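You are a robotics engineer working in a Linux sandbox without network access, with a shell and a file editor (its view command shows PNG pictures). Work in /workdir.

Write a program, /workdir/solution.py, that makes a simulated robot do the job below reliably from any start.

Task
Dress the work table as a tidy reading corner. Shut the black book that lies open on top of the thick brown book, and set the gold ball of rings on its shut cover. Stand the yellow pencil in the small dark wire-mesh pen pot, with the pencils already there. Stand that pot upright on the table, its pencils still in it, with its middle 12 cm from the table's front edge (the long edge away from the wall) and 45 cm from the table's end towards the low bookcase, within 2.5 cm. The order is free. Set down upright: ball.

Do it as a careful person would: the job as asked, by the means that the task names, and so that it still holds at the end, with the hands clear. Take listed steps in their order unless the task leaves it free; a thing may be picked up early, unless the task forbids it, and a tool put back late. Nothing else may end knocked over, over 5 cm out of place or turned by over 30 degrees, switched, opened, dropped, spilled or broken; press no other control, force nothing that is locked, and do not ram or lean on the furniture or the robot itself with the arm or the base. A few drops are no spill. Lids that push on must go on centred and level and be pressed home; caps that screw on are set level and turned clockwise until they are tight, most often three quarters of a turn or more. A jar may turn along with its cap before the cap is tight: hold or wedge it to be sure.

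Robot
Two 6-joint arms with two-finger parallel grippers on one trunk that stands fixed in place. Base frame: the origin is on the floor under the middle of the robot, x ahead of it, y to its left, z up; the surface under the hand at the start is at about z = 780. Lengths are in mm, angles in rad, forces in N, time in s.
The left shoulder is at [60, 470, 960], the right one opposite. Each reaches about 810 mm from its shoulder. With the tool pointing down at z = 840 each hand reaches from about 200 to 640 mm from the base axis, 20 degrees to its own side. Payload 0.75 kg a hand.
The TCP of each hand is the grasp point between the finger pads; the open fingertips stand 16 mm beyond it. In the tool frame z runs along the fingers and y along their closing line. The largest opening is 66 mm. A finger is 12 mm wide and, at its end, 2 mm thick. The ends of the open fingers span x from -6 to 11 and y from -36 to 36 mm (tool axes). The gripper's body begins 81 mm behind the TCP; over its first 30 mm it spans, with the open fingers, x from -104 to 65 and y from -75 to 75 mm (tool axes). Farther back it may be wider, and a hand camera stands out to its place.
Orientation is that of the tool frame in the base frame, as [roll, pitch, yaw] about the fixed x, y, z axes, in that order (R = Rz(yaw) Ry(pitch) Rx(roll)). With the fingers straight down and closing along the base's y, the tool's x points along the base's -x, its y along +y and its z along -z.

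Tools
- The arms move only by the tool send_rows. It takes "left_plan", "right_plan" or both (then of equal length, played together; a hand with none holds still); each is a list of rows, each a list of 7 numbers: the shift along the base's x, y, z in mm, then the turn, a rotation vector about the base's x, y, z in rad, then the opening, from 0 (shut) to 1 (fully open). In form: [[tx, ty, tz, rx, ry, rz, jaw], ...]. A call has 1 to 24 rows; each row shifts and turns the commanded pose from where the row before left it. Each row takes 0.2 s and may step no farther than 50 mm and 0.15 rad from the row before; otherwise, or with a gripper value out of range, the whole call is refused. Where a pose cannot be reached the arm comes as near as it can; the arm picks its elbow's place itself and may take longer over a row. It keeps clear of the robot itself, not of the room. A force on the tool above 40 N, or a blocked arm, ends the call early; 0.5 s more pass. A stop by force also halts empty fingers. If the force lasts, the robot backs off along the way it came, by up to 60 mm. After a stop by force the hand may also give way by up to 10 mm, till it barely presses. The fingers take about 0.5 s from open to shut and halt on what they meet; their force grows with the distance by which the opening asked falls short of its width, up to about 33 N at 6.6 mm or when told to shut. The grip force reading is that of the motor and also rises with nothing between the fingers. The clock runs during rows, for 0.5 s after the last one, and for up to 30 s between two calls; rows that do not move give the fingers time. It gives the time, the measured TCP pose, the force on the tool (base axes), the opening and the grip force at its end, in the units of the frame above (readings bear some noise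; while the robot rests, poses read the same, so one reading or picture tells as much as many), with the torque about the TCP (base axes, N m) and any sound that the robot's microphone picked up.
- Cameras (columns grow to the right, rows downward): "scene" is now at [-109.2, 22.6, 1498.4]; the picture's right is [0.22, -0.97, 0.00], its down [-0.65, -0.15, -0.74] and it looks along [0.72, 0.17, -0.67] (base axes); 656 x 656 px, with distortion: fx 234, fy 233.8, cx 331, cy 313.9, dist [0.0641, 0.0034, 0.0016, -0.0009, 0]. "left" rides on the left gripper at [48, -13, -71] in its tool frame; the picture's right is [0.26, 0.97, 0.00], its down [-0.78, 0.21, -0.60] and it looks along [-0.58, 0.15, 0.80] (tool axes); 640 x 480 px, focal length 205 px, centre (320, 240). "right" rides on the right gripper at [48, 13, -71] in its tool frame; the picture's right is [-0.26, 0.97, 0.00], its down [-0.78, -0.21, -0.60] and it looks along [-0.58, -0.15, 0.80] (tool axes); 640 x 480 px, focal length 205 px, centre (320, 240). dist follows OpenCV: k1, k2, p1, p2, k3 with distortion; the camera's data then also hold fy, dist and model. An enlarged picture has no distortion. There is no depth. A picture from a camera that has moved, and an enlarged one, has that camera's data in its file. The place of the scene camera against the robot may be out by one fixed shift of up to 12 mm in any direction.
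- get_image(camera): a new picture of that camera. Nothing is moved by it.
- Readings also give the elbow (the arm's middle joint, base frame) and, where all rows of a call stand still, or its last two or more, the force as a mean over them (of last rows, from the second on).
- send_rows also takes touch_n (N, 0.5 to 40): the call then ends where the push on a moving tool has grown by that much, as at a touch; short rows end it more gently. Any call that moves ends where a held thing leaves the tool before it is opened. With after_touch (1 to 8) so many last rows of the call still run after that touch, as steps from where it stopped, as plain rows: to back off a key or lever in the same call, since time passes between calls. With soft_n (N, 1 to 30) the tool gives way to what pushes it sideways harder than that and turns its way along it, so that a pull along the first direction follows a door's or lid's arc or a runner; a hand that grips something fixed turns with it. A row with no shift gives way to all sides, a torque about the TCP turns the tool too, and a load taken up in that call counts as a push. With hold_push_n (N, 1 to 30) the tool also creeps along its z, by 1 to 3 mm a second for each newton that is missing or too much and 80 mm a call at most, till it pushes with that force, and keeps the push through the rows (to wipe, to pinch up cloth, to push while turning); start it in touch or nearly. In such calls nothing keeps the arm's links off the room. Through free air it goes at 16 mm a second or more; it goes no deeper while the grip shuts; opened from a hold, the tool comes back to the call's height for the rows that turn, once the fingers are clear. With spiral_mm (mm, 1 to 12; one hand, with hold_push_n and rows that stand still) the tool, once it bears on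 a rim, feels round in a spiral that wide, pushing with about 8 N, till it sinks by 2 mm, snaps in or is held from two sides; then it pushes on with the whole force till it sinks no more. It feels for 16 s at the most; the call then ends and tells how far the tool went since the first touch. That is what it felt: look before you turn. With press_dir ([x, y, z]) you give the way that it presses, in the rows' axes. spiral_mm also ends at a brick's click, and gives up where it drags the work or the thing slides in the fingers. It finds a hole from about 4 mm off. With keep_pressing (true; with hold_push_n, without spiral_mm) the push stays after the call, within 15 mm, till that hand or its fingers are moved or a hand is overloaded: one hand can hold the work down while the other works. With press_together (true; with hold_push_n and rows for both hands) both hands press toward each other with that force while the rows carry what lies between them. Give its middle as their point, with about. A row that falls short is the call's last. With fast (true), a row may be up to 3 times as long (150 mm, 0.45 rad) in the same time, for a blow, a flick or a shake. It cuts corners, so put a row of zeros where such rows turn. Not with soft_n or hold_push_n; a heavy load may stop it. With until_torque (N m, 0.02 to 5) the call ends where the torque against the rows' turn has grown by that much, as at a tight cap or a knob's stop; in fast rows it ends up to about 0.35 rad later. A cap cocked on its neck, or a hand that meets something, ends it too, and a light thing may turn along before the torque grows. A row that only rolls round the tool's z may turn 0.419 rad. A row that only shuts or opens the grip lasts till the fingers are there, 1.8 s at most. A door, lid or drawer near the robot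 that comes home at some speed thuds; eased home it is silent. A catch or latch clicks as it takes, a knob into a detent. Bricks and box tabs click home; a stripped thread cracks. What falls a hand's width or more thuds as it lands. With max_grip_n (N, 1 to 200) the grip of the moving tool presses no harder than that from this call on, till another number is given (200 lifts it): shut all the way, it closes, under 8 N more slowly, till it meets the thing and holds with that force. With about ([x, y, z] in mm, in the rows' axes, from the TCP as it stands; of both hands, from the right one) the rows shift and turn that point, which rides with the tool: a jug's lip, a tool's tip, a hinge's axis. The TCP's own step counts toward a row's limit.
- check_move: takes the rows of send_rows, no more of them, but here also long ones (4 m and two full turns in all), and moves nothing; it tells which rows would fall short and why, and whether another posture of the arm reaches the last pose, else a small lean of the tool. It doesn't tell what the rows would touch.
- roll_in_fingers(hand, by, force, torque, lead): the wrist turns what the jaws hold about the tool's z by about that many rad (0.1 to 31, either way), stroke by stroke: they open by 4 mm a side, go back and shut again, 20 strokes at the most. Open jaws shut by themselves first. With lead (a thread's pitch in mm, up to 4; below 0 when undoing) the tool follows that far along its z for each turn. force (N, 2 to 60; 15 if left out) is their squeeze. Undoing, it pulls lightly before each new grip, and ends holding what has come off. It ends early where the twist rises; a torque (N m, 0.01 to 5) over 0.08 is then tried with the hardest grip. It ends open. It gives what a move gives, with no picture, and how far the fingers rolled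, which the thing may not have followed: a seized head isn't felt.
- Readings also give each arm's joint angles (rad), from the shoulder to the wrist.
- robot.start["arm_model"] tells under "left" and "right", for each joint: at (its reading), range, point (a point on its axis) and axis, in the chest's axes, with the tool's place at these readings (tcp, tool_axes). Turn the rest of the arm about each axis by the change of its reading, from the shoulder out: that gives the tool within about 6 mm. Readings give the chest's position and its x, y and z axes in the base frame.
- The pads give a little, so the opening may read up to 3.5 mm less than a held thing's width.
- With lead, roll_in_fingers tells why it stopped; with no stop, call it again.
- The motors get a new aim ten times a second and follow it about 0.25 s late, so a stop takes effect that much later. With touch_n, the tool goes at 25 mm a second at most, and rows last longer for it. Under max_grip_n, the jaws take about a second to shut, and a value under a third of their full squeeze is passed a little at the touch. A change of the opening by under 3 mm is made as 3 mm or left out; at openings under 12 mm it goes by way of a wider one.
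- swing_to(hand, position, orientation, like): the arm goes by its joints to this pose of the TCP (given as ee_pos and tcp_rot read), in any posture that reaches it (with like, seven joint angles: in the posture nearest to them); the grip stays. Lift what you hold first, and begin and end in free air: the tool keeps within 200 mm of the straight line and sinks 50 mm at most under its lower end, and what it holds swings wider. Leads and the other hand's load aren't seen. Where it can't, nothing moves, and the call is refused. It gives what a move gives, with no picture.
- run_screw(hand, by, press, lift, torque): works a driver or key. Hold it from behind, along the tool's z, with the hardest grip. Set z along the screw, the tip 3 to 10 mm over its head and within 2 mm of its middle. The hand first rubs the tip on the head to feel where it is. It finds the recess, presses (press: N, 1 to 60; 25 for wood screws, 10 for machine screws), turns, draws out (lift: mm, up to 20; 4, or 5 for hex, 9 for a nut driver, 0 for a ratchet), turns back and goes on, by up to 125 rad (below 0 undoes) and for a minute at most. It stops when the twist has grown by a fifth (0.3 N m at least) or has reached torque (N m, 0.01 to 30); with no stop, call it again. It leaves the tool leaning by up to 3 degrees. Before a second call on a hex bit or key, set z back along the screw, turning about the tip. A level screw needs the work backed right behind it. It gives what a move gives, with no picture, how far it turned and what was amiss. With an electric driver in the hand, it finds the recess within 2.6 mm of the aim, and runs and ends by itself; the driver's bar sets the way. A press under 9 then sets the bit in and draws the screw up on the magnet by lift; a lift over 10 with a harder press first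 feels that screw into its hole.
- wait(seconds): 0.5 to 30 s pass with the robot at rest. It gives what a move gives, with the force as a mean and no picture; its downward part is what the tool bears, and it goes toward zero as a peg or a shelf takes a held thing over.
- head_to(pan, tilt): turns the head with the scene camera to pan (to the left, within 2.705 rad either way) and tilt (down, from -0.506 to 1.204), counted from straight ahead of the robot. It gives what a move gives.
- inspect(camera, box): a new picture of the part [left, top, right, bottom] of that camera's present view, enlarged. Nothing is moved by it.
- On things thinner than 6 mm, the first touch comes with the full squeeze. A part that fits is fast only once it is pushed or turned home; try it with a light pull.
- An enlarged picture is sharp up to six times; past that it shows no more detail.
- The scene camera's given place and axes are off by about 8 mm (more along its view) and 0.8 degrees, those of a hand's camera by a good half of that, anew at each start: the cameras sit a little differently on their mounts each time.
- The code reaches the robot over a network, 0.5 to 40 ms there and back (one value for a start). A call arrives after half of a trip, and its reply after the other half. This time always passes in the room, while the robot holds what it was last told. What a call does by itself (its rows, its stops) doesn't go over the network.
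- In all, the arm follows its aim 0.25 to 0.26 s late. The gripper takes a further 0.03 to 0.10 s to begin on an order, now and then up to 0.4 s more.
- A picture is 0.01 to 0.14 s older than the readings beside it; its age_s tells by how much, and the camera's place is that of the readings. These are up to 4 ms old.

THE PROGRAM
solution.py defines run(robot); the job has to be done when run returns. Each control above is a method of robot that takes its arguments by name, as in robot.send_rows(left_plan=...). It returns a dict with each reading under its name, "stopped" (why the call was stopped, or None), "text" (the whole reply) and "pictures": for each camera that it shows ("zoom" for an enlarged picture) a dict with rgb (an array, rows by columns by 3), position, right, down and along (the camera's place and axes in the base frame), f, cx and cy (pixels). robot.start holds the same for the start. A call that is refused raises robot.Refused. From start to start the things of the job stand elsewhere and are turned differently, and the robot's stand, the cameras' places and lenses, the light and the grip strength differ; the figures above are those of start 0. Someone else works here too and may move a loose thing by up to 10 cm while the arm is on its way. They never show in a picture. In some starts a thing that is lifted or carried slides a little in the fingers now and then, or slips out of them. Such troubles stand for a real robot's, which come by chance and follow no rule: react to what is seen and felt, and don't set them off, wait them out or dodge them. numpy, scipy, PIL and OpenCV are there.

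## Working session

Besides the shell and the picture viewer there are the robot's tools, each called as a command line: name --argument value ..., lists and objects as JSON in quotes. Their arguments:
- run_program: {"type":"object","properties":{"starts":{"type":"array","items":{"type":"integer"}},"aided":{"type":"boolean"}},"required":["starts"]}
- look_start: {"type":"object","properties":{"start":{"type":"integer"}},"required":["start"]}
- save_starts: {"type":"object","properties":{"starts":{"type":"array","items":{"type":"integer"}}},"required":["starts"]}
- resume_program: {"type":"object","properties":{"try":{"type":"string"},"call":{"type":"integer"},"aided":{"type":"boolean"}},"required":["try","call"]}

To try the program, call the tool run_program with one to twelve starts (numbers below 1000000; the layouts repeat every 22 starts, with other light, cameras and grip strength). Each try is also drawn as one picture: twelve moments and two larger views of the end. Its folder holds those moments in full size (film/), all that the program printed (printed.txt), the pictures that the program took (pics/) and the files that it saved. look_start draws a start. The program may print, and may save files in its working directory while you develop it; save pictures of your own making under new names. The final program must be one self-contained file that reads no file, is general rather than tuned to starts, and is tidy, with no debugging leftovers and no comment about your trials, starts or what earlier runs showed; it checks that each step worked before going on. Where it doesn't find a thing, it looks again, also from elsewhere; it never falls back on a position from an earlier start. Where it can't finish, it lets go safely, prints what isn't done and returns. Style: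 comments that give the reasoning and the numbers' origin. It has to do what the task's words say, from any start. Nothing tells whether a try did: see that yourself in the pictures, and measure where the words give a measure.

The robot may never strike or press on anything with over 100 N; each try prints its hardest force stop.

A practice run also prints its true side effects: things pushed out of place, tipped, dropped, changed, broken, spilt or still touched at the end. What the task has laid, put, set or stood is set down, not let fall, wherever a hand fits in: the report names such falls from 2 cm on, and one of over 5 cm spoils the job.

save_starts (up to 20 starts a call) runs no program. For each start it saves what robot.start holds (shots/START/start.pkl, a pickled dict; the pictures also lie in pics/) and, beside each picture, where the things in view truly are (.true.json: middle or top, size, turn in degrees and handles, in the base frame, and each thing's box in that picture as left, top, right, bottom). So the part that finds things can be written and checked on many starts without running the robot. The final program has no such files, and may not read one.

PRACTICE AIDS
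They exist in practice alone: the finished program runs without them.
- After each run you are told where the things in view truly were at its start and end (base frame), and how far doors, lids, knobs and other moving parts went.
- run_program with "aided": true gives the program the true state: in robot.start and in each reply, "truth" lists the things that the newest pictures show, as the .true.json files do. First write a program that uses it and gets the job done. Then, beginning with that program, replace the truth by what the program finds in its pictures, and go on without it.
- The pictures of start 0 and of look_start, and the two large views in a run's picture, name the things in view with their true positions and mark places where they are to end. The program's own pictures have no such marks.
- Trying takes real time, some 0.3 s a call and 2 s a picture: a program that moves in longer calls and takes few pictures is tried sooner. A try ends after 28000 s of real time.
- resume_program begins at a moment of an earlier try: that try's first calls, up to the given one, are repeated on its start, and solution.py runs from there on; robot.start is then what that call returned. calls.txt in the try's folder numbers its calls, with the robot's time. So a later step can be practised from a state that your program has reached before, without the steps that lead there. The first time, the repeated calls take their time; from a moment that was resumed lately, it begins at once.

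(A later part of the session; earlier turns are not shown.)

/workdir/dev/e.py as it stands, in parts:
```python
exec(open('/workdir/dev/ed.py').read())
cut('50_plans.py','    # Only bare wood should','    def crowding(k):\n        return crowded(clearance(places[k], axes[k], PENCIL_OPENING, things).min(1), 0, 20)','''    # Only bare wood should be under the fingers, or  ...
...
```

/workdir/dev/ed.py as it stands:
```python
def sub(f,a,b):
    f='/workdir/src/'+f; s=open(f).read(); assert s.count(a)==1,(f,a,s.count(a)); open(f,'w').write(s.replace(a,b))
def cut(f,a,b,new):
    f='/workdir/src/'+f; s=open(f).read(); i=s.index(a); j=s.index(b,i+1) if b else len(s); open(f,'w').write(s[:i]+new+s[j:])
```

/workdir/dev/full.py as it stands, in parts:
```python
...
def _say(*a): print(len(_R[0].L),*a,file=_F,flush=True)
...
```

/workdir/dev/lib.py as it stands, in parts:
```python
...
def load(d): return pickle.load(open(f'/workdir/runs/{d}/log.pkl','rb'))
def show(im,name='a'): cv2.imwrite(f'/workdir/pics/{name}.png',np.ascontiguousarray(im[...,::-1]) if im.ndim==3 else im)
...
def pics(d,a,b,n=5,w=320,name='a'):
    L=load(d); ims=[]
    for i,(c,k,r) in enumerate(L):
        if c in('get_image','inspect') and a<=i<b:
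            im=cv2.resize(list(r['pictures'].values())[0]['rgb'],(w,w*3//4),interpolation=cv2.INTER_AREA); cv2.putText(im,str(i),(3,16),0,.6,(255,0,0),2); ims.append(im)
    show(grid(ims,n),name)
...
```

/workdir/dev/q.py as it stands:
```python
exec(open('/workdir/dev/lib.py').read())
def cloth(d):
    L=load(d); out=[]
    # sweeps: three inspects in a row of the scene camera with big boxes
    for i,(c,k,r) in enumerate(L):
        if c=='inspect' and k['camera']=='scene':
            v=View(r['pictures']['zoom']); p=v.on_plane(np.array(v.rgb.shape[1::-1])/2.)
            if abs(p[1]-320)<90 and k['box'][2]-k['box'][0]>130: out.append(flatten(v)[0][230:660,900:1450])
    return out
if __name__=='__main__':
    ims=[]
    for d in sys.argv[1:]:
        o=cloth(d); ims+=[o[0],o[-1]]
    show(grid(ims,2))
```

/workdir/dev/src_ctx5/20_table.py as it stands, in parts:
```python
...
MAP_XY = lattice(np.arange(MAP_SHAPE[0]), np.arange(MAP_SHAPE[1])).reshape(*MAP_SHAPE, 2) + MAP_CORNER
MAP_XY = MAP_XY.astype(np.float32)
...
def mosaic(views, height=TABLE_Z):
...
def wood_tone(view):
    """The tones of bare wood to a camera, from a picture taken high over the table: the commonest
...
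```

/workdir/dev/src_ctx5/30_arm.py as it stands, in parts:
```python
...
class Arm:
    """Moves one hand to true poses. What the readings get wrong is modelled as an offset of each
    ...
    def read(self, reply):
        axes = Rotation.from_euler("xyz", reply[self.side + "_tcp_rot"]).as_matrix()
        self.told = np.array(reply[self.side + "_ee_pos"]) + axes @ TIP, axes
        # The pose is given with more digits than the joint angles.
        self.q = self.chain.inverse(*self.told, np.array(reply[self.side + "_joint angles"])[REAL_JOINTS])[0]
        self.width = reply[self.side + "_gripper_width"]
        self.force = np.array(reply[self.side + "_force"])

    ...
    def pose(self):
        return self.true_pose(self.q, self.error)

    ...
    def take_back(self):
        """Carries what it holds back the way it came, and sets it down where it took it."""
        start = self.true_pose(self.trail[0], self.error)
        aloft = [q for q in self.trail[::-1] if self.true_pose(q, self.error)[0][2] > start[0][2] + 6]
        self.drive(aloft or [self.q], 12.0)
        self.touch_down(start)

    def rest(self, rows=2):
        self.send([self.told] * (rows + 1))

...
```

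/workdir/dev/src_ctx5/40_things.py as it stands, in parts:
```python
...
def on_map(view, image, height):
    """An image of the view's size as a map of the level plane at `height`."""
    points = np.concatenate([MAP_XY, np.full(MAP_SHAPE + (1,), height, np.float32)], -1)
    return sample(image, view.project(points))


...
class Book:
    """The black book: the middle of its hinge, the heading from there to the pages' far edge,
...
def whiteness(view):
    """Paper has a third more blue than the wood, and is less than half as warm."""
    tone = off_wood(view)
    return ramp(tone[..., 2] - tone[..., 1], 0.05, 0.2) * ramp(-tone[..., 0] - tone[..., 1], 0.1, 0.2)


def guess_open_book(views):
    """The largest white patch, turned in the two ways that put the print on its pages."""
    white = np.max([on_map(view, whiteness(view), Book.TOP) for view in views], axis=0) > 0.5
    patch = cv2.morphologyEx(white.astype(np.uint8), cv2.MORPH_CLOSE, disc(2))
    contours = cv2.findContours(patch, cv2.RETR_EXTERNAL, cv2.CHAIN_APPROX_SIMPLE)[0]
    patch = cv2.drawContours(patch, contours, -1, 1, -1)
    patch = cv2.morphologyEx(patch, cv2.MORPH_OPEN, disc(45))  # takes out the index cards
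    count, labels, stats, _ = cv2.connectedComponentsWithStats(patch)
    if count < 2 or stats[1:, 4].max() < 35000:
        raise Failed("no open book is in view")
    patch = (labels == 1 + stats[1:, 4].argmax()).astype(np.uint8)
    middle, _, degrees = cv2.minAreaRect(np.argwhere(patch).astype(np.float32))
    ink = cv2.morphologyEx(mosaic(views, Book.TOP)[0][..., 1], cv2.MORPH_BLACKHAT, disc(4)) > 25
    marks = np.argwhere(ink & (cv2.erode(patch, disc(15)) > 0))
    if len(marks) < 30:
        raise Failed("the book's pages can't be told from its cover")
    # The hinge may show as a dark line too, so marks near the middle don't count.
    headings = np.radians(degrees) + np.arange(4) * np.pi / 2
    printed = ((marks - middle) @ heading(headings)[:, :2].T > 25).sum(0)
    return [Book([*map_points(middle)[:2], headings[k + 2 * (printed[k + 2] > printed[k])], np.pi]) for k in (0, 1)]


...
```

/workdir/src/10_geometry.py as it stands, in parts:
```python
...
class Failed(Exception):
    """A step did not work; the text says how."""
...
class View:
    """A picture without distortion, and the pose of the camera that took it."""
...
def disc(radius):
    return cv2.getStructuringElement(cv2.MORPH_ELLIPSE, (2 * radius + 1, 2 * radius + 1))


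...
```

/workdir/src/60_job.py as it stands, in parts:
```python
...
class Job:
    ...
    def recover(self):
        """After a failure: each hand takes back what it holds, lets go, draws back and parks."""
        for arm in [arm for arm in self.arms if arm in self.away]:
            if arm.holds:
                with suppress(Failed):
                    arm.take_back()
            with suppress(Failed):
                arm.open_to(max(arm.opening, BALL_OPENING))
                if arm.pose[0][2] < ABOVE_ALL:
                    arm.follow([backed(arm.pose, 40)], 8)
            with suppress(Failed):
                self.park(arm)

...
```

run_program --starts '[122,124,126,129,137,159]'

```text
start 122: the program ran to its end; ended at 344 s after 235 calls; force stops 0; side effects: none; picture: runs/025_start122/film.png
truly, at the start (base frame, mm): pencil middle [548.0, 130.0, 784.0], turned -90.0 degrees; pen pot middle [530.0, 0.0, 829.0], turned -90.0 degrees; cover of marsh and meadowsweet middle [346.0, -199.0, 834.0], turned to 185.0 degrees (shut 0.0, open 185.0); ring ball ornament middle [317.0, -394.0, 829.0], turned -48.0 degrees; book middle [479.0, -200.0, 825.0], turned -91.0 degrees; work table top top [616.0, -150.0, 780.0], turned -90.0 degrees; pencil middle [520.0, -16.0, 857.0], turned -91.0 degrees; pages of marsh and meadowsweet middle [477.0, -200.0, 833.0], turned to -0.0 degrees (shut 0.0, open 180.0); pencil middle [533.0, -17.0, 856.0], turned -99.0 degrees; cover of the far side of the moor middle [474.0, -200.0, 819.0], turned to -0.0 degrees (shut 0.0, open 185.0); pages of the far side of the moor middle [468.0, -200.0, 809.0], turned to -0.0 degrees (shut 0.0, open 180.0); inner swivel ring middle [317.0, -394.0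, 829.0], turned to -0.0 degrees (shut 0.0, open 360.0); outer swivel ring middle [317.0, -394.0, 829.0], turned to -0.0 degrees (shut 0.0, open 360.0); middle swivel ring middle [317.0, -394.0, 829.0], turned to 0.0 degrees (shut 0.0, open 360.0); book middle [470.0, -200.0, 790.0], turned -90.0 degrees
truly, at the end (base frame, mm): pencil middle [308.0, 86.0, 856.0], turned 82.0 degrees; pen pot middle [323.0, 99.0, 829.0], turned -93.0 degrees; cover of marsh and meadowsweet middle [483.0, -209.0, 837.0], turned to -0.0 degrees (shut 0.0, open 185.0); ring ball ornament middle [480.0, -207.0, 887.0], turned -101.0 degrees; book middle [480.0, -209.0, 825.0], turned -88.0 degrees; work table top top [616.0, -150.0, 780.0], turned -90.0 degrees; sponge middle [520.0, -625.0, 796.0]; loan card middle [530.0, -410.0, 781.0], turned -96.0 degrees; spray bottle middle [530.0, -775.0, 915.0], turned 110.0 degrees; outer swivel ring middle [480.0, -207.0, 887.0], turned to -0.0 degrees (shut 0.0, open 360.0); inner swivel ring middle [480.0, -207.0, 887.0], turned to -0.0 degrees (shut 0.0, open 360.0); middle swivel ring middle [480.0, -207.0, 887.0], turned to 0.0 degrees (shut 0.0, open 360.0); rubber stamp middle [605.0, -515.0, 819.0], turned -78.0 degrees
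truly, parts that move: cover of marsh and meadowsweet turns from 0 (shut) to 185 (open) degrees: 185 at the start, -0 to 185 on the way, -0 at the end; pages of marsh and meadowsweet turns from 0 (shut) to 180 (open) degrees: -0 at the start, -0 to -0 on the way, -0 at the end; cover of the far side of the moor turns from 0 (shut) to 185 (open) degrees: -0 at the start, -0 to -0 on the way, -0 at the end; pages of the far side of the moor turns from 0 (shut) to 180 (open) degrees: -0 at the start, -0 to -0 on the way, -0 at the end; inner swivel ring turns from 0 (shut) to 360 (open) degrees: -0 at the start, -0 to -0 on the way, -0 at the end; outer swivel ring turns from 0 (shut) to 360 (open) degrees: -0 at the start, -0 to -0 on the way, -0 at the end; middle swivel ring turns from 0 (shut) to 360 (open) degrees: 0 at the start, 0 to 0 on the way, 0 at the end; lamp shade turns from 0 (shut) to 55 (open) degrees: -0 at the start, -0 to -0 on the way, -0 at the end
The reading corner is dressed.

start 124: the program ran to its end; ended at 331 s after 222 calls; force stops 0; side effects: none; picture: runs/025_start124/film.png
truly, at the start (base frame, mm): pencil middle [546.0, 173.0, 784.0], turned -39.0 degrees; pen pot middle [530.0, 50.0, 829.0], turned -90.0 degrees; cover of marsh and meadowsweet middle [347.0, -152.0, 834.0], turned to 185.0 degrees (shut 0.0, open 185.0); ring ball ornament middle [326.0, -316.0, 828.0], turned -26.0 degrees; book middle [479.0, -151.0, 825.0], turned -90.0 degrees; work table top top [616.0, -100.0, 780.0], turned -90.0 degrees; outer swivel ring middle [326.0, -316.0, 828.0], turned to -0.0 degrees (shut 0.0, open 360.0); middle swivel ring middle [326.0, -316.0, 828.0], turned to -0.0 degrees (shut 0.0, open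 360.0); inner swivel ring middle [326.0, -316.0, 828.0], turned to -0.0 degrees (shut 0.0, open 360.0); pages of marsh and meadowsweet middle [477.0, -151.0, 833.0], turned to -0.0 degrees (shut 0.0, open 180.0); cover of the far side of the moor middle [474.0, -150.0, 819.0], turned to -0.0 degrees (shut 0.0, open 185.0); pages of the far side of the moor middle [468.0, -150.0, 809.0], turned to -0.0 degrees (shut 0.0, open 180.0); book middle [470.0, -150.0, 790.0], turned -90.0 degrees; pencil middle [520.0, 34.0, 857.0], turned -91.0 degrees; pencil middle [533.0, 33.0, 856.0], turned -99.0 degrees
truly, at the end (base frame, mm): pencil middle [303.0, 130.0, 861.0], turned 102.0 degrees; pen pot middle [323.0, 148.0, 829.0], turned -94.0 degrees; cover of marsh and meadowsweet middle [489.0, -164.0, 837.0], turned to -0.0 degrees (shut 0.0, open 185.0); ring ball ornament middle [483.0, -163.0, 887.0], turned -27.0 degrees; book middle [485.0, -165.0, 825.0], turned -87.0 degrees; work table top top [616.0, -100.0, 780.0], turned -90.0 degrees; spray bottle trigger middle [542.0, -760.0, 1005.0], turned to -0.0 degrees (shut 0.0, open 20.0); sponge middle [520.0, -575.0, 796.0]; spray bottle middle [530.0, -725.0, 915.0], turned 110.0 degrees; loan card middle [530.0, -360.0, 781.0], turned -96.0 degrees; rubber stamp middle [605.0, -465.0, 819.0], turned -78.0 degrees
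truly, parts that move: cover of marsh and meadowsweet turns from 0 (shut) to 185 (open) degrees: 185 at the start, -0 to 185 on the way, -0 at the end; outer swivel ring turns from 0 (shut) to 360 (open) degrees: -0 at the start, -0 to -0 on the way, -0 at the end; middle swivel ring turns from 0 (shut) to 360 (open) degrees: -0 at the start, -0 to -0 on the way, -0 at the end; inner swivel ring turns from 0 (shut) to 360 (open) degrees: -0 at the start, -0 to -0 on the way, -0 at the end; pages of marsh and meadowsweet turns from 0 (shut) to 180 (open) degrees: -0 at the start, -0 to -0 on the way, -0 at the end; cover of the far side of the moor turns from 0 (shut) to 185 (open) degrees: -0 at the start, -0 to -0 on the way, -0 at the end; pages of the far side of the moor turns from 0 (shut) to 180 (open) degrees: -0 at the start, -0 to -0 on the way, -0 at the end; lamp shade turns from 0 (shut) to 55 (open) degrees: -0 at the start, -0 to -0 on the way, -0 at the end
The reading corner is dressed.

start 126: the program ran to its end; ended at 382 s after 249 calls; force stops 0; side effects: none; picture: runs/025_start126/film.png
truly, at the start (base frame, mm): pencil middle [597.0, 190.0, 785.0], turned 71.0 degrees; pen pot middle [580.0, 50.0, 829.0], turned -90.0 degrees; cover of marsh and meadowsweet middle [400.0, -151.0, 859.0], turned to 163.3 degrees (shut 0.0, open 185.0); ring ball ornament middle [332.0, -92.0, 828.0], turned -65.0 degrees; book middle [529.0, -151.0, 825.0], turned -90.0 degrees; work table top top [666.0, -100.0, 780.0], turned -90.0 degrees; outer swivel ring middle [332.0, -92.0, 828.0], turned to -0.0 degrees (shut 0.0, open 360.0); middle swivel ring middle [332.0, -92.0, 828.0], turned to -0.0 degrees (shut 0.0, open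 360.0); inner swivel ring middle [332.0, -92.0, 828.0], turned to -0.0 degrees (shut 0.0, open 360.0); pages of marsh and meadowsweet middle [527.0, -151.0, 833.0], turned to -0.0 degrees (shut 0.0, open 180.0); cover of the far side of the moor middle [524.0, -150.0, 819.0], turned to -0.0 degrees (shut 0.0, open 185.0); pages of the far side of the moor middle [518.0, -150.0, 809.0], turned to -0.0 degrees (shut 0.0, open 180.0); book middle [520.0, -150.0, 790.0], turned -90.0 degrees; pencil middle [570.0, 34.0, 857.0], turned -91.0 degrees; pencil middle [583.0, 33.0, 856.0], turned -99.0 degrees; loan card middle [580.0, -360.0, 781.0], turned -96.0 degrees
truly, at the end (base frame, mm): pencil middle [354.0, 158.0, 857.0], turned 177.0 degrees; pen pot middle [370.0, 147.0, 829.0], turned -83.0 degrees; cover of marsh and meadowsweet middle [535.0, -146.0, 837.0], turned to -0.0 degrees (shut 0.0, open 185.0); ring ball ornament middle [529.0, -143.0, 887.0], turned -133.0 degrees; book middle [531.0, -146.0, 825.0], turned -91.0 degrees; work table top top [666.0, -100.0, 780.0], turned -90.0 degrees; spray bottle trigger middle [593.0, -759.0, 1005.0], turned to -0.0 degrees (shut 0.0, open 20.0); sponge middle [570.0, -575.0, 796.0]; spray bottle middle [580.0, -725.0, 915.0], turned 110.0 degrees
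truly, parts that move: cover of marsh and meadowsweet turns from 0 (shut) to 185 (open) degrees: 163.3 at the start, -0 to 163.3 on the way, -0 at the end; outer swivel ring turns from 0 (shut) to 360 (open) degrees: -0 at the start, -0 to -0 on the way, -0 at the end; middle swivel ring turns from 0 (shut) to 360 (open) degrees: -0 at the start, -0 to -0 on the way, -0 at the end; inner swivel ring turns from 0 (shut) to 360 (open) degrees: -0 at the start, -0 to -0 on the way, -0 at the end; pages of marsh and meadowsweet turns from 0 (shut) to 180 (open) degrees: -0 at the start, -0 to -0 on the way, -0 at the end; cover of the far side of the moor turns from 0 (shut) to 185 (open) degrees: -0 at the start, -0 to -0 on the way, -0 at the end; pages of the far side of the moor turns from 0 (shut) to 180 (open) degrees: -0 at the start, -0 to -0 on the way, -0 at the end; spray bottle trigger turns from 0 (shut) to 20 (open) degrees: -0 at the start, -0 to -0 on the way, -0 at the end
The reading corner is dressed.

start 129: the program ran to its end; ended at 402 s after 252 calls; force stops 0; side effects: none; picture: runs/025_start129/film.png
truly, at the start (base frame, mm): pencil middle [605.0, 223.0, 784.0], turned 22.0 degrees; pen pot middle [580.0, 100.0, 829.0], turned -90.0 degrees; cover of marsh and meadowsweet middle [397.0, -100.0, 834.0], turned to 185.0 degrees (shut 0.0, open 185.0); ring ball ornament middle [355.0, -290.0, 813.0], turned -54.0 degrees; book middle [530.0, -101.0, 825.0], turned -90.0 degrees; work table top top [666.0, -50.0, 780.0], turned -90.0 degrees; middle swivel ring middle [355.0, -290.0, 813.0], turned to -56.2 degrees (shut 0.0, open 360.0); inner swivel ring middle [355.0, -290.0, 813.0], turned to -2.6 degrees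 (shut 0.0, open 360.0); outer swivel ring middle [355.0, -290.0, 813.0], turned to -24.5 degrees (shut 0.0, open 360.0); pages of marsh and meadowsweet middle [528.0, -101.0, 833.0], turned to -0.0 degrees (shut 0.0, open 180.0); cover of the far side of the moor middle [524.0, -100.0, 819.0], turned to -0.0 degrees (shut 0.0, open 185.0); pencil middle [570.0, 84.0, 857.0], turned -91.0 degrees; pencil middle [583.0, 83.0, 856.0], turned -99.0 degrees
truly, at the end (base frame, mm): pencil middle [381.0, 173.0, 859.0], turned 60.0 degrees; pen pot middle [371.0, 196.0, 829.0], turned -95.0 degrees; cover of marsh and meadowsweet middle [539.0, -112.0, 837.0], turned to -0.0 degrees (shut 0.0, open 185.0); ring ball ornament middle [536.0, -108.0, 887.0], turned -144.0 degrees; book middle [536.0, -112.0, 825.0], turned -88.0 degrees; spray bottle trigger middle [592.0, -710.0, 1005.0], turned to -0.0 degrees (shut 0.0, open 20.0); spray bottle middle [580.0, -675.0, 915.0], turned 110.0 degrees; pencil middle [358.0, 181.0, 857.0], turned -100.0 degrees; pencil middle [371.0, 179.0, 856.0], turned -107.0 degrees; sponge middle [570.0, -525.0, 796.0]
truly, parts that move: cover of marsh and meadowsweet turns from 0 (shut) to 185 (open) degrees: 185 at the start, -0 to 185 on the way, -0 at the end; middle swivel ring turns from 0 (shut) to 360 (open) degrees: -56.2 at the start, -59.8 to -56.2 on the way, -59.8 at the end; inner swivel ring turns from 0 (shut) to 360 (open) degrees: -2.6 at the start, -2.6 to -2.5 on the way, -2.5 at the end; outer swivel ring turns from 0 (shut) to 360 (open) degrees: -24.5 at the start, -28 to -24.5 on the way, -28 at the end; pages of marsh and meadowsweet turns from 0 (shut) to 180 (open) degrees: -0 at the start, -0 to -0 on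 the way, -0 at the end; cover of the far side of the moor turns from 0 (shut) to 185 (open) degrees: -0 at the start, -0 to -0 on the way, -0 at the end; spray bottle trigger turns from 0 (shut) to 20 (open) degrees: -0 at the start, -0 to -0 on the way, -0 at the end; embosser lever turns from 0 (shut) to 34 (open) degrees: -0 at the start, -0 to -0 on the way, -0 at the end
The reading corner is dressed.

start 137: the program ran to its end; ended at 358 s after 225 calls; force stops 0; side effects: none; picture: runs/025_start137/film.png
truly, at the start (base frame, mm): pencil middle [537.0, 259.0, 786.0], turned 55.0 degrees; pen pot middle [530.0, 100.0, 829.0], turned -90.0 degrees; cover of marsh and meadowsweet middle [348.0, -101.0, 852.0], turned to 169.5 degrees (shut 0.0, open 185.0); ring ball ornament middle [277.0, -237.0, 829.0], turned 129.0 degrees; book middle [479.0, -101.0, 825.0], turned -90.0 degrees; work table top top [616.0, -50.0, 780.0], turned -90.0 degrees; outer swivel ring middle [277.0, -237.0, 829.0], turned to 0.4 degrees (shut 0.0, open 360.0); inner swivel ring middle [277.0, -237.0, 829.0], turned to 0.4 degrees (shut 0.0, open 360.0); middle swivel ring middle [277.0, -237.0, 829.0], turned to 0.0 degrees (shut 0.0, open 360.0); pages of marsh and meadowsweet middle [477.0, -101.0, 833.0], turned to -0.0 degrees (shut 0.0, open 180.0); cover of the far side of the moor middle [474.0, -100.0, 819.0], turned to -0.0 degrees (shut 0.0, open 185.0); pages of the far side of the moor middle [468.0, -100.0, 809.0], turned to -0.0 degrees (shut 0.0, open 180.0); book middle [470.0, -100.0, 790.0], turned -90.0 degrees; pencil middle [520.0, 84.0, 857.0], turned -91.0 degrees; pencil middle [533.0, 83.0, 856.0], turned -99.0 degrees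; loan card middle [530.0, -310.0, 781.0], turned -96.0 degrees
truly, at the end (base frame, mm): pencil middle [300.0, 194.0, 870.0], turned 116.0 degrees; pen pot middle [327.0, 194.0, 829.0], turned -83.0 degrees; cover of marsh and meadowsweet middle [484.0, -92.0, 837.0], turned to -0.0 degrees (shut 0.0, open 185.0); ring ball ornament middle [482.0, -93.0, 887.0], turned 128.0 degrees; book middle [481.0, -92.0, 825.0], turned -91.0 degrees; work table top top [616.0, -50.0, 780.0], turned -90.0 degrees; spray bottle trigger middle [542.0, -710.0, 1005.0], turned to -0.0 degrees (shut 0.0, open 20.0); spray bottle middle [530.0, -675.0, 915.0], turned 110.0 degrees; sponge middle [520.0, -525.0, 796.0]; pencil middle [319.0, 177.0, 857.0], turned -86.0 degrees; pencil middle [331.0, 178.0, 856.0], turned -93.0 degrees
truly, parts that move: cover of marsh and meadowsweet turns from 0 (shut) to 185 (open) degrees: 169.5 at the start, -0 to 169.5 on the way, -0 at the end; outer swivel ring turns from 0 (shut) to 360 (open) degrees: 0.4 at the start, 0.4 to 0.4 on the way, 0.4 at the end; inner swivel ring turns from 0 (shut) to 360 (open) degrees: 0.4 at the start, 0.4 to 0.4 on the way, 0.4 at the end; middle swivel ring turns from 0 (shut) to 360 (open) degrees: 0 at the start, 0 to 0 on the way, 0 at the end; pages of marsh and meadowsweet turns from 0 (shut) to 180 (open) degrees: -0 at the start, -0 to -0 on the way, -0 at the end; cover of the far side of the moor turns from 0 (shut) to 185 (open) degrees: -0 at the start, -0 to -0 on the way, -0 at the end; pages of the far side of the moor turns from 0 (shut) to 180 (open) degrees: -0 at the start, -0 to -0 on the way, -0 at the end; spray bottle trigger turns from 0 (shut) to 20 (open) degrees: -0 at the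 start, -0 to -0 on the way, -0 at the end
The reading corner is dressed.

start 159: the program ran to its end; ended at 357 s after 231 calls; force stops 0; side effects: none; picture: runs/025_start159/film.png
truly, at the start (base frame, mm): pencil middle [537.0, 259.0, 786.0], turned 55.0 degrees; pen pot middle [530.0, 100.0, 829.0], turned -90.0 degrees; cover of marsh and meadowsweet middle [348.0, -101.0, 852.0], turned to 169.5 degrees (shut 0.0, open 185.0); ring ball ornament middle [277.0, -237.0, 829.0], turned 129.0 degrees; book middle [479.0, -101.0, 825.0], turned -90.0 degrees; work table top top [616.0, -50.0, 780.0], turned -90.0 degrees; outer swivel ring middle [277.0, -237.0, 829.0], turned to 0.4 degrees (shut 0.0, open 360.0); inner swivel ring middle [277.0, -237.0, 829.0], turned to 0.4 degrees (shut 0.0, open 360.0); middle swivel ring middle [277.0, -237.0, 829.0], turned to 0.0 degrees (shut 0.0, open 360.0); pages of marsh and meadowsweet middle [477.0, -101.0, 833.0], turned to -0.0 degrees (shut 0.0, open 180.0); cover of the far side of the moor middle [474.0, -100.0, 819.0], turned to -0.0 degrees (shut 0.0, open 185.0); loan card middle [530.0, -310.0, 781.0], turned -96.0 degrees; pencil middle [520.0, 84.0, 857.0], turned -91.0 degrees; pencil middle [533.0, 83.0, 856.0], turned -99.0 degrees
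truly, at the end (base frame, mm): pencil middle [329.0, 215.0, 857.0], turned 106.0 degrees; pen pot middle [321.0, 196.0, 829.0], turned -89.0 degrees; cover of marsh and meadowsweet middle [487.0, -89.0, 837.0], turned to -0.0 degrees (shut 0.0, open 185.0); ring ball ornament middle [484.0, -90.0, 887.0], turned 128.0 degrees; book middle [484.0, -89.0, 825.0], turned -90.0 degrees; work table top top [616.0, -50.0, 780.0], turned -90.0 degrees; spray bottle trigger middle [543.0, -709.0, 1005.0], turned to -0.0 degrees (shut 0.0, open 20.0); spray bottle middle [530.0, -675.0, 915.0], turned 110.0 degrees; sponge middle [520.0, -525.0, 796.0]; pencil middle [312.0, 179.0, 856.0], turned -90.0 degrees; pencil middle [324.0, 179.0, 856.0], turned -97.0 degrees
truly, parts that move: cover of marsh and meadowsweet turns from 0 (shut) to 185 (open) degrees: 169.5 at the start, -0 to 169.5 on the way, -0 at the end; outer swivel ring turns from 0 (shut) to 360 (open) degrees: 0.4 at the start, 0.4 to 0.4 on the way, 0.4 at the end; inner swivel ring turns from 0 (shut) to 360 (open) degrees: 0.4 at the start, 0.3 to 0.4 on the way, 0.3 at the end; middle swivel ring turns from 0 (shut) to 360 (open) degrees: 0 at the start, 0 to 0 on the way, -0 at the end; pages of marsh and meadowsweet turns from 0 (shut) to 180 (open) degrees: -0 at the start, -0 to -0 on the way, -0 at the end; cover of the far side of the moor turns from 0 (shut) to 185 (open) degrees: -0 at the start, -0 to -0 on the way, -0 at the end; pages of the far side of the moor turns from 0 (shut) to 180 (open) degrees: -0 at the start, -0 to -0 on the way, -0 at the end; embosser lever turns from 0 (shut) to 34 (open) degrees: -0 at the start, -0 to -0 on the way, -0 at the end
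The reading corner is dressed.
```

```bash
cd /workdir && python dev/q.py 025_start137 025_start159 025_start126 && python - <<'E'
import cv2
a=cv2.imread('/workdir/pics/a.png'); cv2.imwrite('/workdir/pics/a.png',cv2.resize(a,None,fx=.7,fy=.7,interpolation=cv2.INTER_AREA))
E
for s in 126 129; do echo == $s; cut -c1-150 runs/025_start$s/dev.txt | grep -v -E "touch_down|pot_near|plan_standing"; done; echo == 137;  grep -E "pencil|standing" runs/025_start137/dev.txt | cut -c1-120
```

```text
== 126
51 survey pot [207.7 -97.9] pencil [615.  200.8 784. ] book [ 484.3 -141.5] [  0.5 164.2] ball [349.  -83.  828.5]
51 plan_pot left [1.57, -0.6, -1.0, 0.0] 1.3
67 grip 7.0
88 survey pot [-3.  -0.6] pencil [614.9 200.3 784. ] book [ 482.9 -141.5] [  0.5 163.6] ball [349.  -83.  828.5]
88 plan_cover right [-1.0, 1.0, 80.0, 0.5, 0.0, 0.0] 0.0
116 survey pot [-3.  -0.6] pencil [615.4 202.1 784. ] book [ 484.9 -135.5] [-0.2  0. ] ball [350.  -83.  828.5]
116 plan_pencil left [-1.0, 118.0, 0.55, 0.15] 2.7
125 refit_pencil [-2.6  0.9  0. ] 0.82
135 grip 5.5
146 refit_pencil [ -0.2 -10.8  -4.8] 0.97
162 standing_pencil 0.25
163 find_pencil FAILED the yellow pencil is not in view
168 standing_pencil 0.47
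170 survey pot [-1.3 -1.2] pencil [364.  169.2 870.6] book [ 484.9 -135.5] [-0.2  0. ] ball [350.  -83.  828.5]
176 find_ball 2 [349.5 -84.3 829.2] tilt 0.3 share 0.79
176 plan_ball right [1.0, 4.71, 0.0, 1.0, -1.2] 2.8
184 refit_ball [ 0.   2.  -1.1] [ 0.7 -0.1  0.1]
188 refit_ball [-0.4  0.3  0.1] [-0.3  0.1 -0.1]
196 settle short [-0.1 -0.7  0. ]
198 grip 9.0
206 refit_ball [-1.3 -0.7  1. ] [-0.  -2.8 -0.1]
212 refit_ball [-0.2 -0.3 -0. ] [-0.  -0.1  0. ]
218 settle short [-1.7 -0.5  2.2]
233 standing_pencil 0.26
234 find_pencil FAILED the yellow pencil is not in view
239 standing_pencil 0.46
247 find_ball 2 [ 546.  -132.7  886.9] tilt 0.4 share 0.83
247 survey pot [-1.2 -1.2] pencil [364.2 169.2 870.6] book [ 482.9 -135.5] [-0.2  0. ] ball [ 545.  -133.   887.5]
== 129
51 survey pot [207.  -97.4] pencil [605.5 247.1 784. ] book [465.7 -76.9] [360.1 185. ] ball [ 344.  -260.   828.5]
51 plan_pot left [1.57, -0.4, -1.0, 0.0] 0.5
67 grip 4.9
88 survey pot [-1.2 -2.9] pencil [605.9 247.4 784. ] book [465.7 -76.9] [360. 185.] ball [ 344.  -260.   828.5]
88 plan_cover left [1.0, -1.0, 65.0, 0.65, -0.6, 0.0] 2.6
114 find_book FAILED the open book's outline can't be made out
124 survey pot [-1.2 -2.9] pencil [606.3 247.5 784. ] book [471.7 -86.9] [362.2   0. ] ball [ 344.  -260.   828.5]
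124 plan_pencil left [1.0, 128.0, 0.55, -0.0] 0.5
132 refit_pencil [1.  0.1 0. ] 0.72
140 grip 6.1
146 refit_pencil [-0.3 -2.8 -0.1] 0.81
160 find_book FAILED the open book's outline can't be made out
169 standing_pencil 0.25
169 find_pencil FAILED the yellow pencil is not in view
174 standing_pencil 0.47
176 survey pot [-1.  -2.9] pencil [382.1 194.9 863.8] book [471.7 -87.9] [361.5   0. ] ball [ 344.  -260.   828.5]
182 find_ball 2 [ 346.7 -261.9  826.6] tilt 77.7 share 0.52
182 find_ball 2 [ 356.3 -267.   815.8] tilt 77.6 share 0.74
182 plan_ball right [1.0, 4.71, -0.2, 1.0, -1.6] 3.8
190 refit_ball [-0.8 -2.2  1.5] [-0.  -0.2 -0.1]
195 refit_ball [ 0.2 -0.1  0.3] [0. 0. 0.]
197 grip 9.1
207 refit_ball [-6.4  1.2  1. ] [-1.1 -8.3  0.2]
212 refit_ball [-2.8 -0.1 -1.1] [-0.2 -2.6 -0. ]
228 find_book FAILED the open book's outline can't be made out
237 standing_pencil 0.25
237 find_pencil FAILED the yellow pencil is not in view
242 standing_pencil 0.47
250 find_ball 2 [536.  -85.1 887.2] tilt 0.1 share 0.75
250 survey pot [-1.  -2.9] pencil [382.1 194.9 863.8] book [471.7 -88.9] [362.2   0. ] ball [536.  -85.  887.5]
== 137
51 survey pot [206.7 -95.6] pencil [532.3 251.1 784. ] book [ 417.1 -107.2] [  0.9 169.7] ball [ 282.  -243.   828.5]
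90 survey pot [ 4.1 -4.9] pencil [534.3 254.1 784. ] book [ 417.  -107.2] [  0.9 169.7] ball [ 281.  -243.   828.5]
122 survey pot [ 4.1 -4.7] pencil [531.9 250.7 784. ] book [418.  -97.2] [0.2 0. ] ball [ 282.  -244.   828.5]
122 plan_pencil left [-1.0, 128.0, 0.55, -0.0] 1.1
131 refit_pencil [-1.4 -0.9  0. ] 0.51
139 plan_standing left [-2.36, 4.0] 1.3
150 refit_pencil [ 1.1 -8.3  2.1] 0.84
150 plan_standing left [0.0, 4.0] 0.7
166 standing_pencil 0.71
166 survey pot [ 4.3 -4.9] pencil [317.7 194.5 868.6] book [418.  -97.2] [0.2 0. ] ball [ 282.  -244.   828.5]
217 standing_pencil 0.72
223 survey pot [ 4.3 -4.7] pencil [317.7 194.7 868.6] book [416.  -97.2] [0.2 0. ] ball [484.  -97.  887.5]
```

View /workdir/pics/a.png

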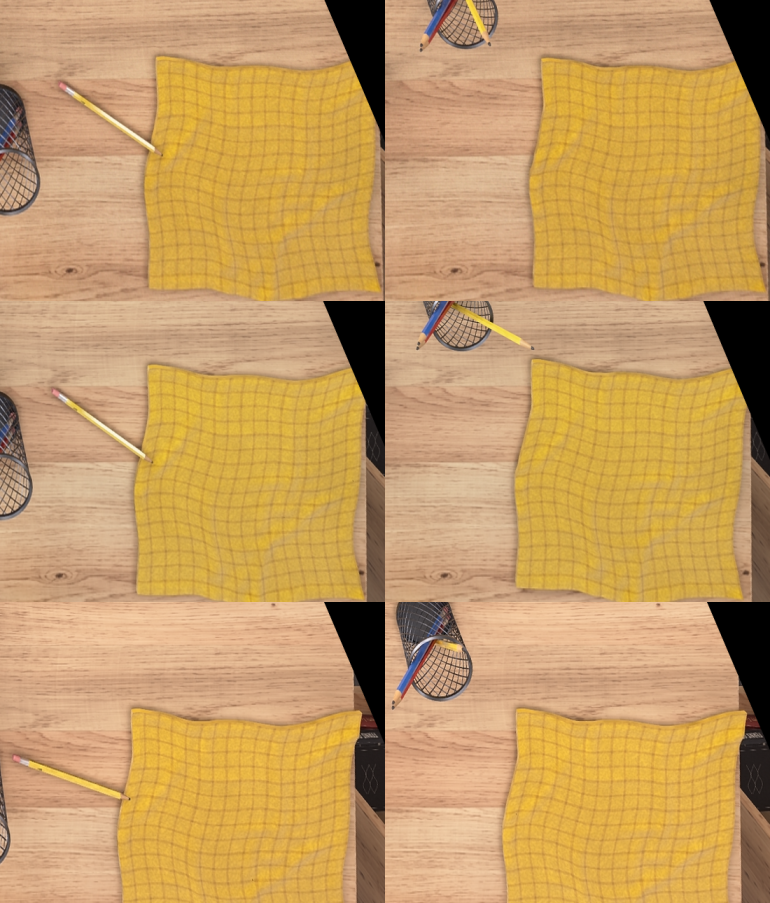

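```bash
cd /workdir && python - <<'E'
exec(open('/workdir/dev/lib.py').read())
L=load('025_start129')
w=wood_tone(View([r for c,k,r in L if c=='get_image'][0]['pictures']['scene']))
idx=[i for i in range(105,116) if L[i][0]=='inspect']; print(idx)
vs=[View(L[i][2]['pictures']['zoom']) for i in idx]
for v in vs: v.wood=w
vs=vs[:3]
white=np.max([on_map(v,whiteness(v),Book.TOP) for v in vs],axis=0)
m=mosaic(vs,Book.TOP)[0]
try: print([g.x for g in guess_open_book(vs)])
except Failed as e: print(e)
show(cv2.resize(np.vstack([m,np.repeat((white*255).astype(np.uint8)[...,None],3,2)]),None,fx=.6,fy=.6,interpolation=cv2.INTER_AREA))
E
```

```text
[110, 111, 112, 113]
[array([ 711.2, -712.1,    1.4,    3.1]), array([ 711.2, -712.1,    3. ,    3.1])]
```

View /workdir/pics/a.png

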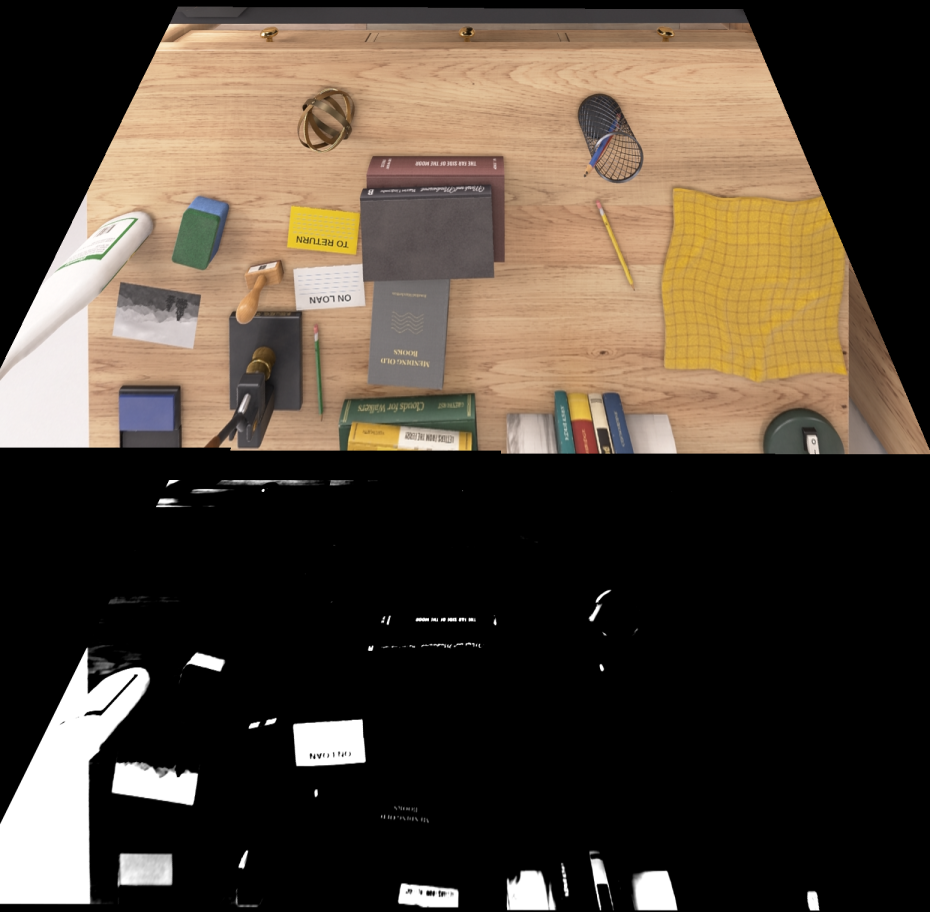

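```bash
cd /workdir && python - <<'E'
exec(open('/workdir/dev/ed.py').read())
sub('40_things.py','''    patch = cv2.morphologyEx(white.astype(np.uint8), cv2.MORPH_CLOSE, disc(2))
''','''    white &= abs(MAP_XY[..., 1]) < 540  # beyond the table's ends, the wall is white too
    patch = cv2.morphologyEx(white.astype(np.uint8), cv2.MORPH_CLOSE, disc(2))
''')
sub('60_job.py','''            if arm.holds:
                with suppress(Failed):
                    arm.take_back()
''','''            with suppress(Failed):
                arm.rest()  # fingers that have just lost a thing are still closing
                if arm.holds:
                    arm.take_back()
''')
E
cat dev/full.py > dev/drop.py; cat >> dev/drop.py <<'E'
_rng=[None]; _left={}; _count=[0]; _step=[None]
for _n in ('move_pot','stand_pencil','set_ball'):
    def _w(j,_f=getattr(Job,_n),_n=_n):
        _step[0]=_n; _count[0]=0; return _f(j)
    _w.__name__=_n; setattr(Job,_n,_w)
_send=Arm.send
def _dropping(a,aims):
    if _rng[0] is None:
        _rng[0]=np.random.default_rng(int(a.robot.start['pictures']['scene']['rgb'].sum()))
        _left.update(move_pot=_rng[0].integers(4,22),stand_pencil=_rng[0].integers(5,45),set_ball=_rng[0].integers(4,26))
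    n=_left.get(_step[0])
    if a.holds and n is not None:
        if _count[0]+len(aims)-1>=n:
            _send(a,aims[:max(n-_count[0],1)+1]); del _left[_step[0]]
            print('TEST DROP',_step[0],n,a.pose[0]); _say('DROP',_step[0])
            a.opening=22.; _send(a,[a.told]*3); a.opening=0.; _send(a,[a.told]*2); a.lead=np.zeros(6)
            raise Failed('stopped: the held thing left the tool')
        _count[0]+=len(aims)-1
    _send(a,aims)
Arm.send=_dropping
E
./mk drop
```

```text
ok 2104 lines
```

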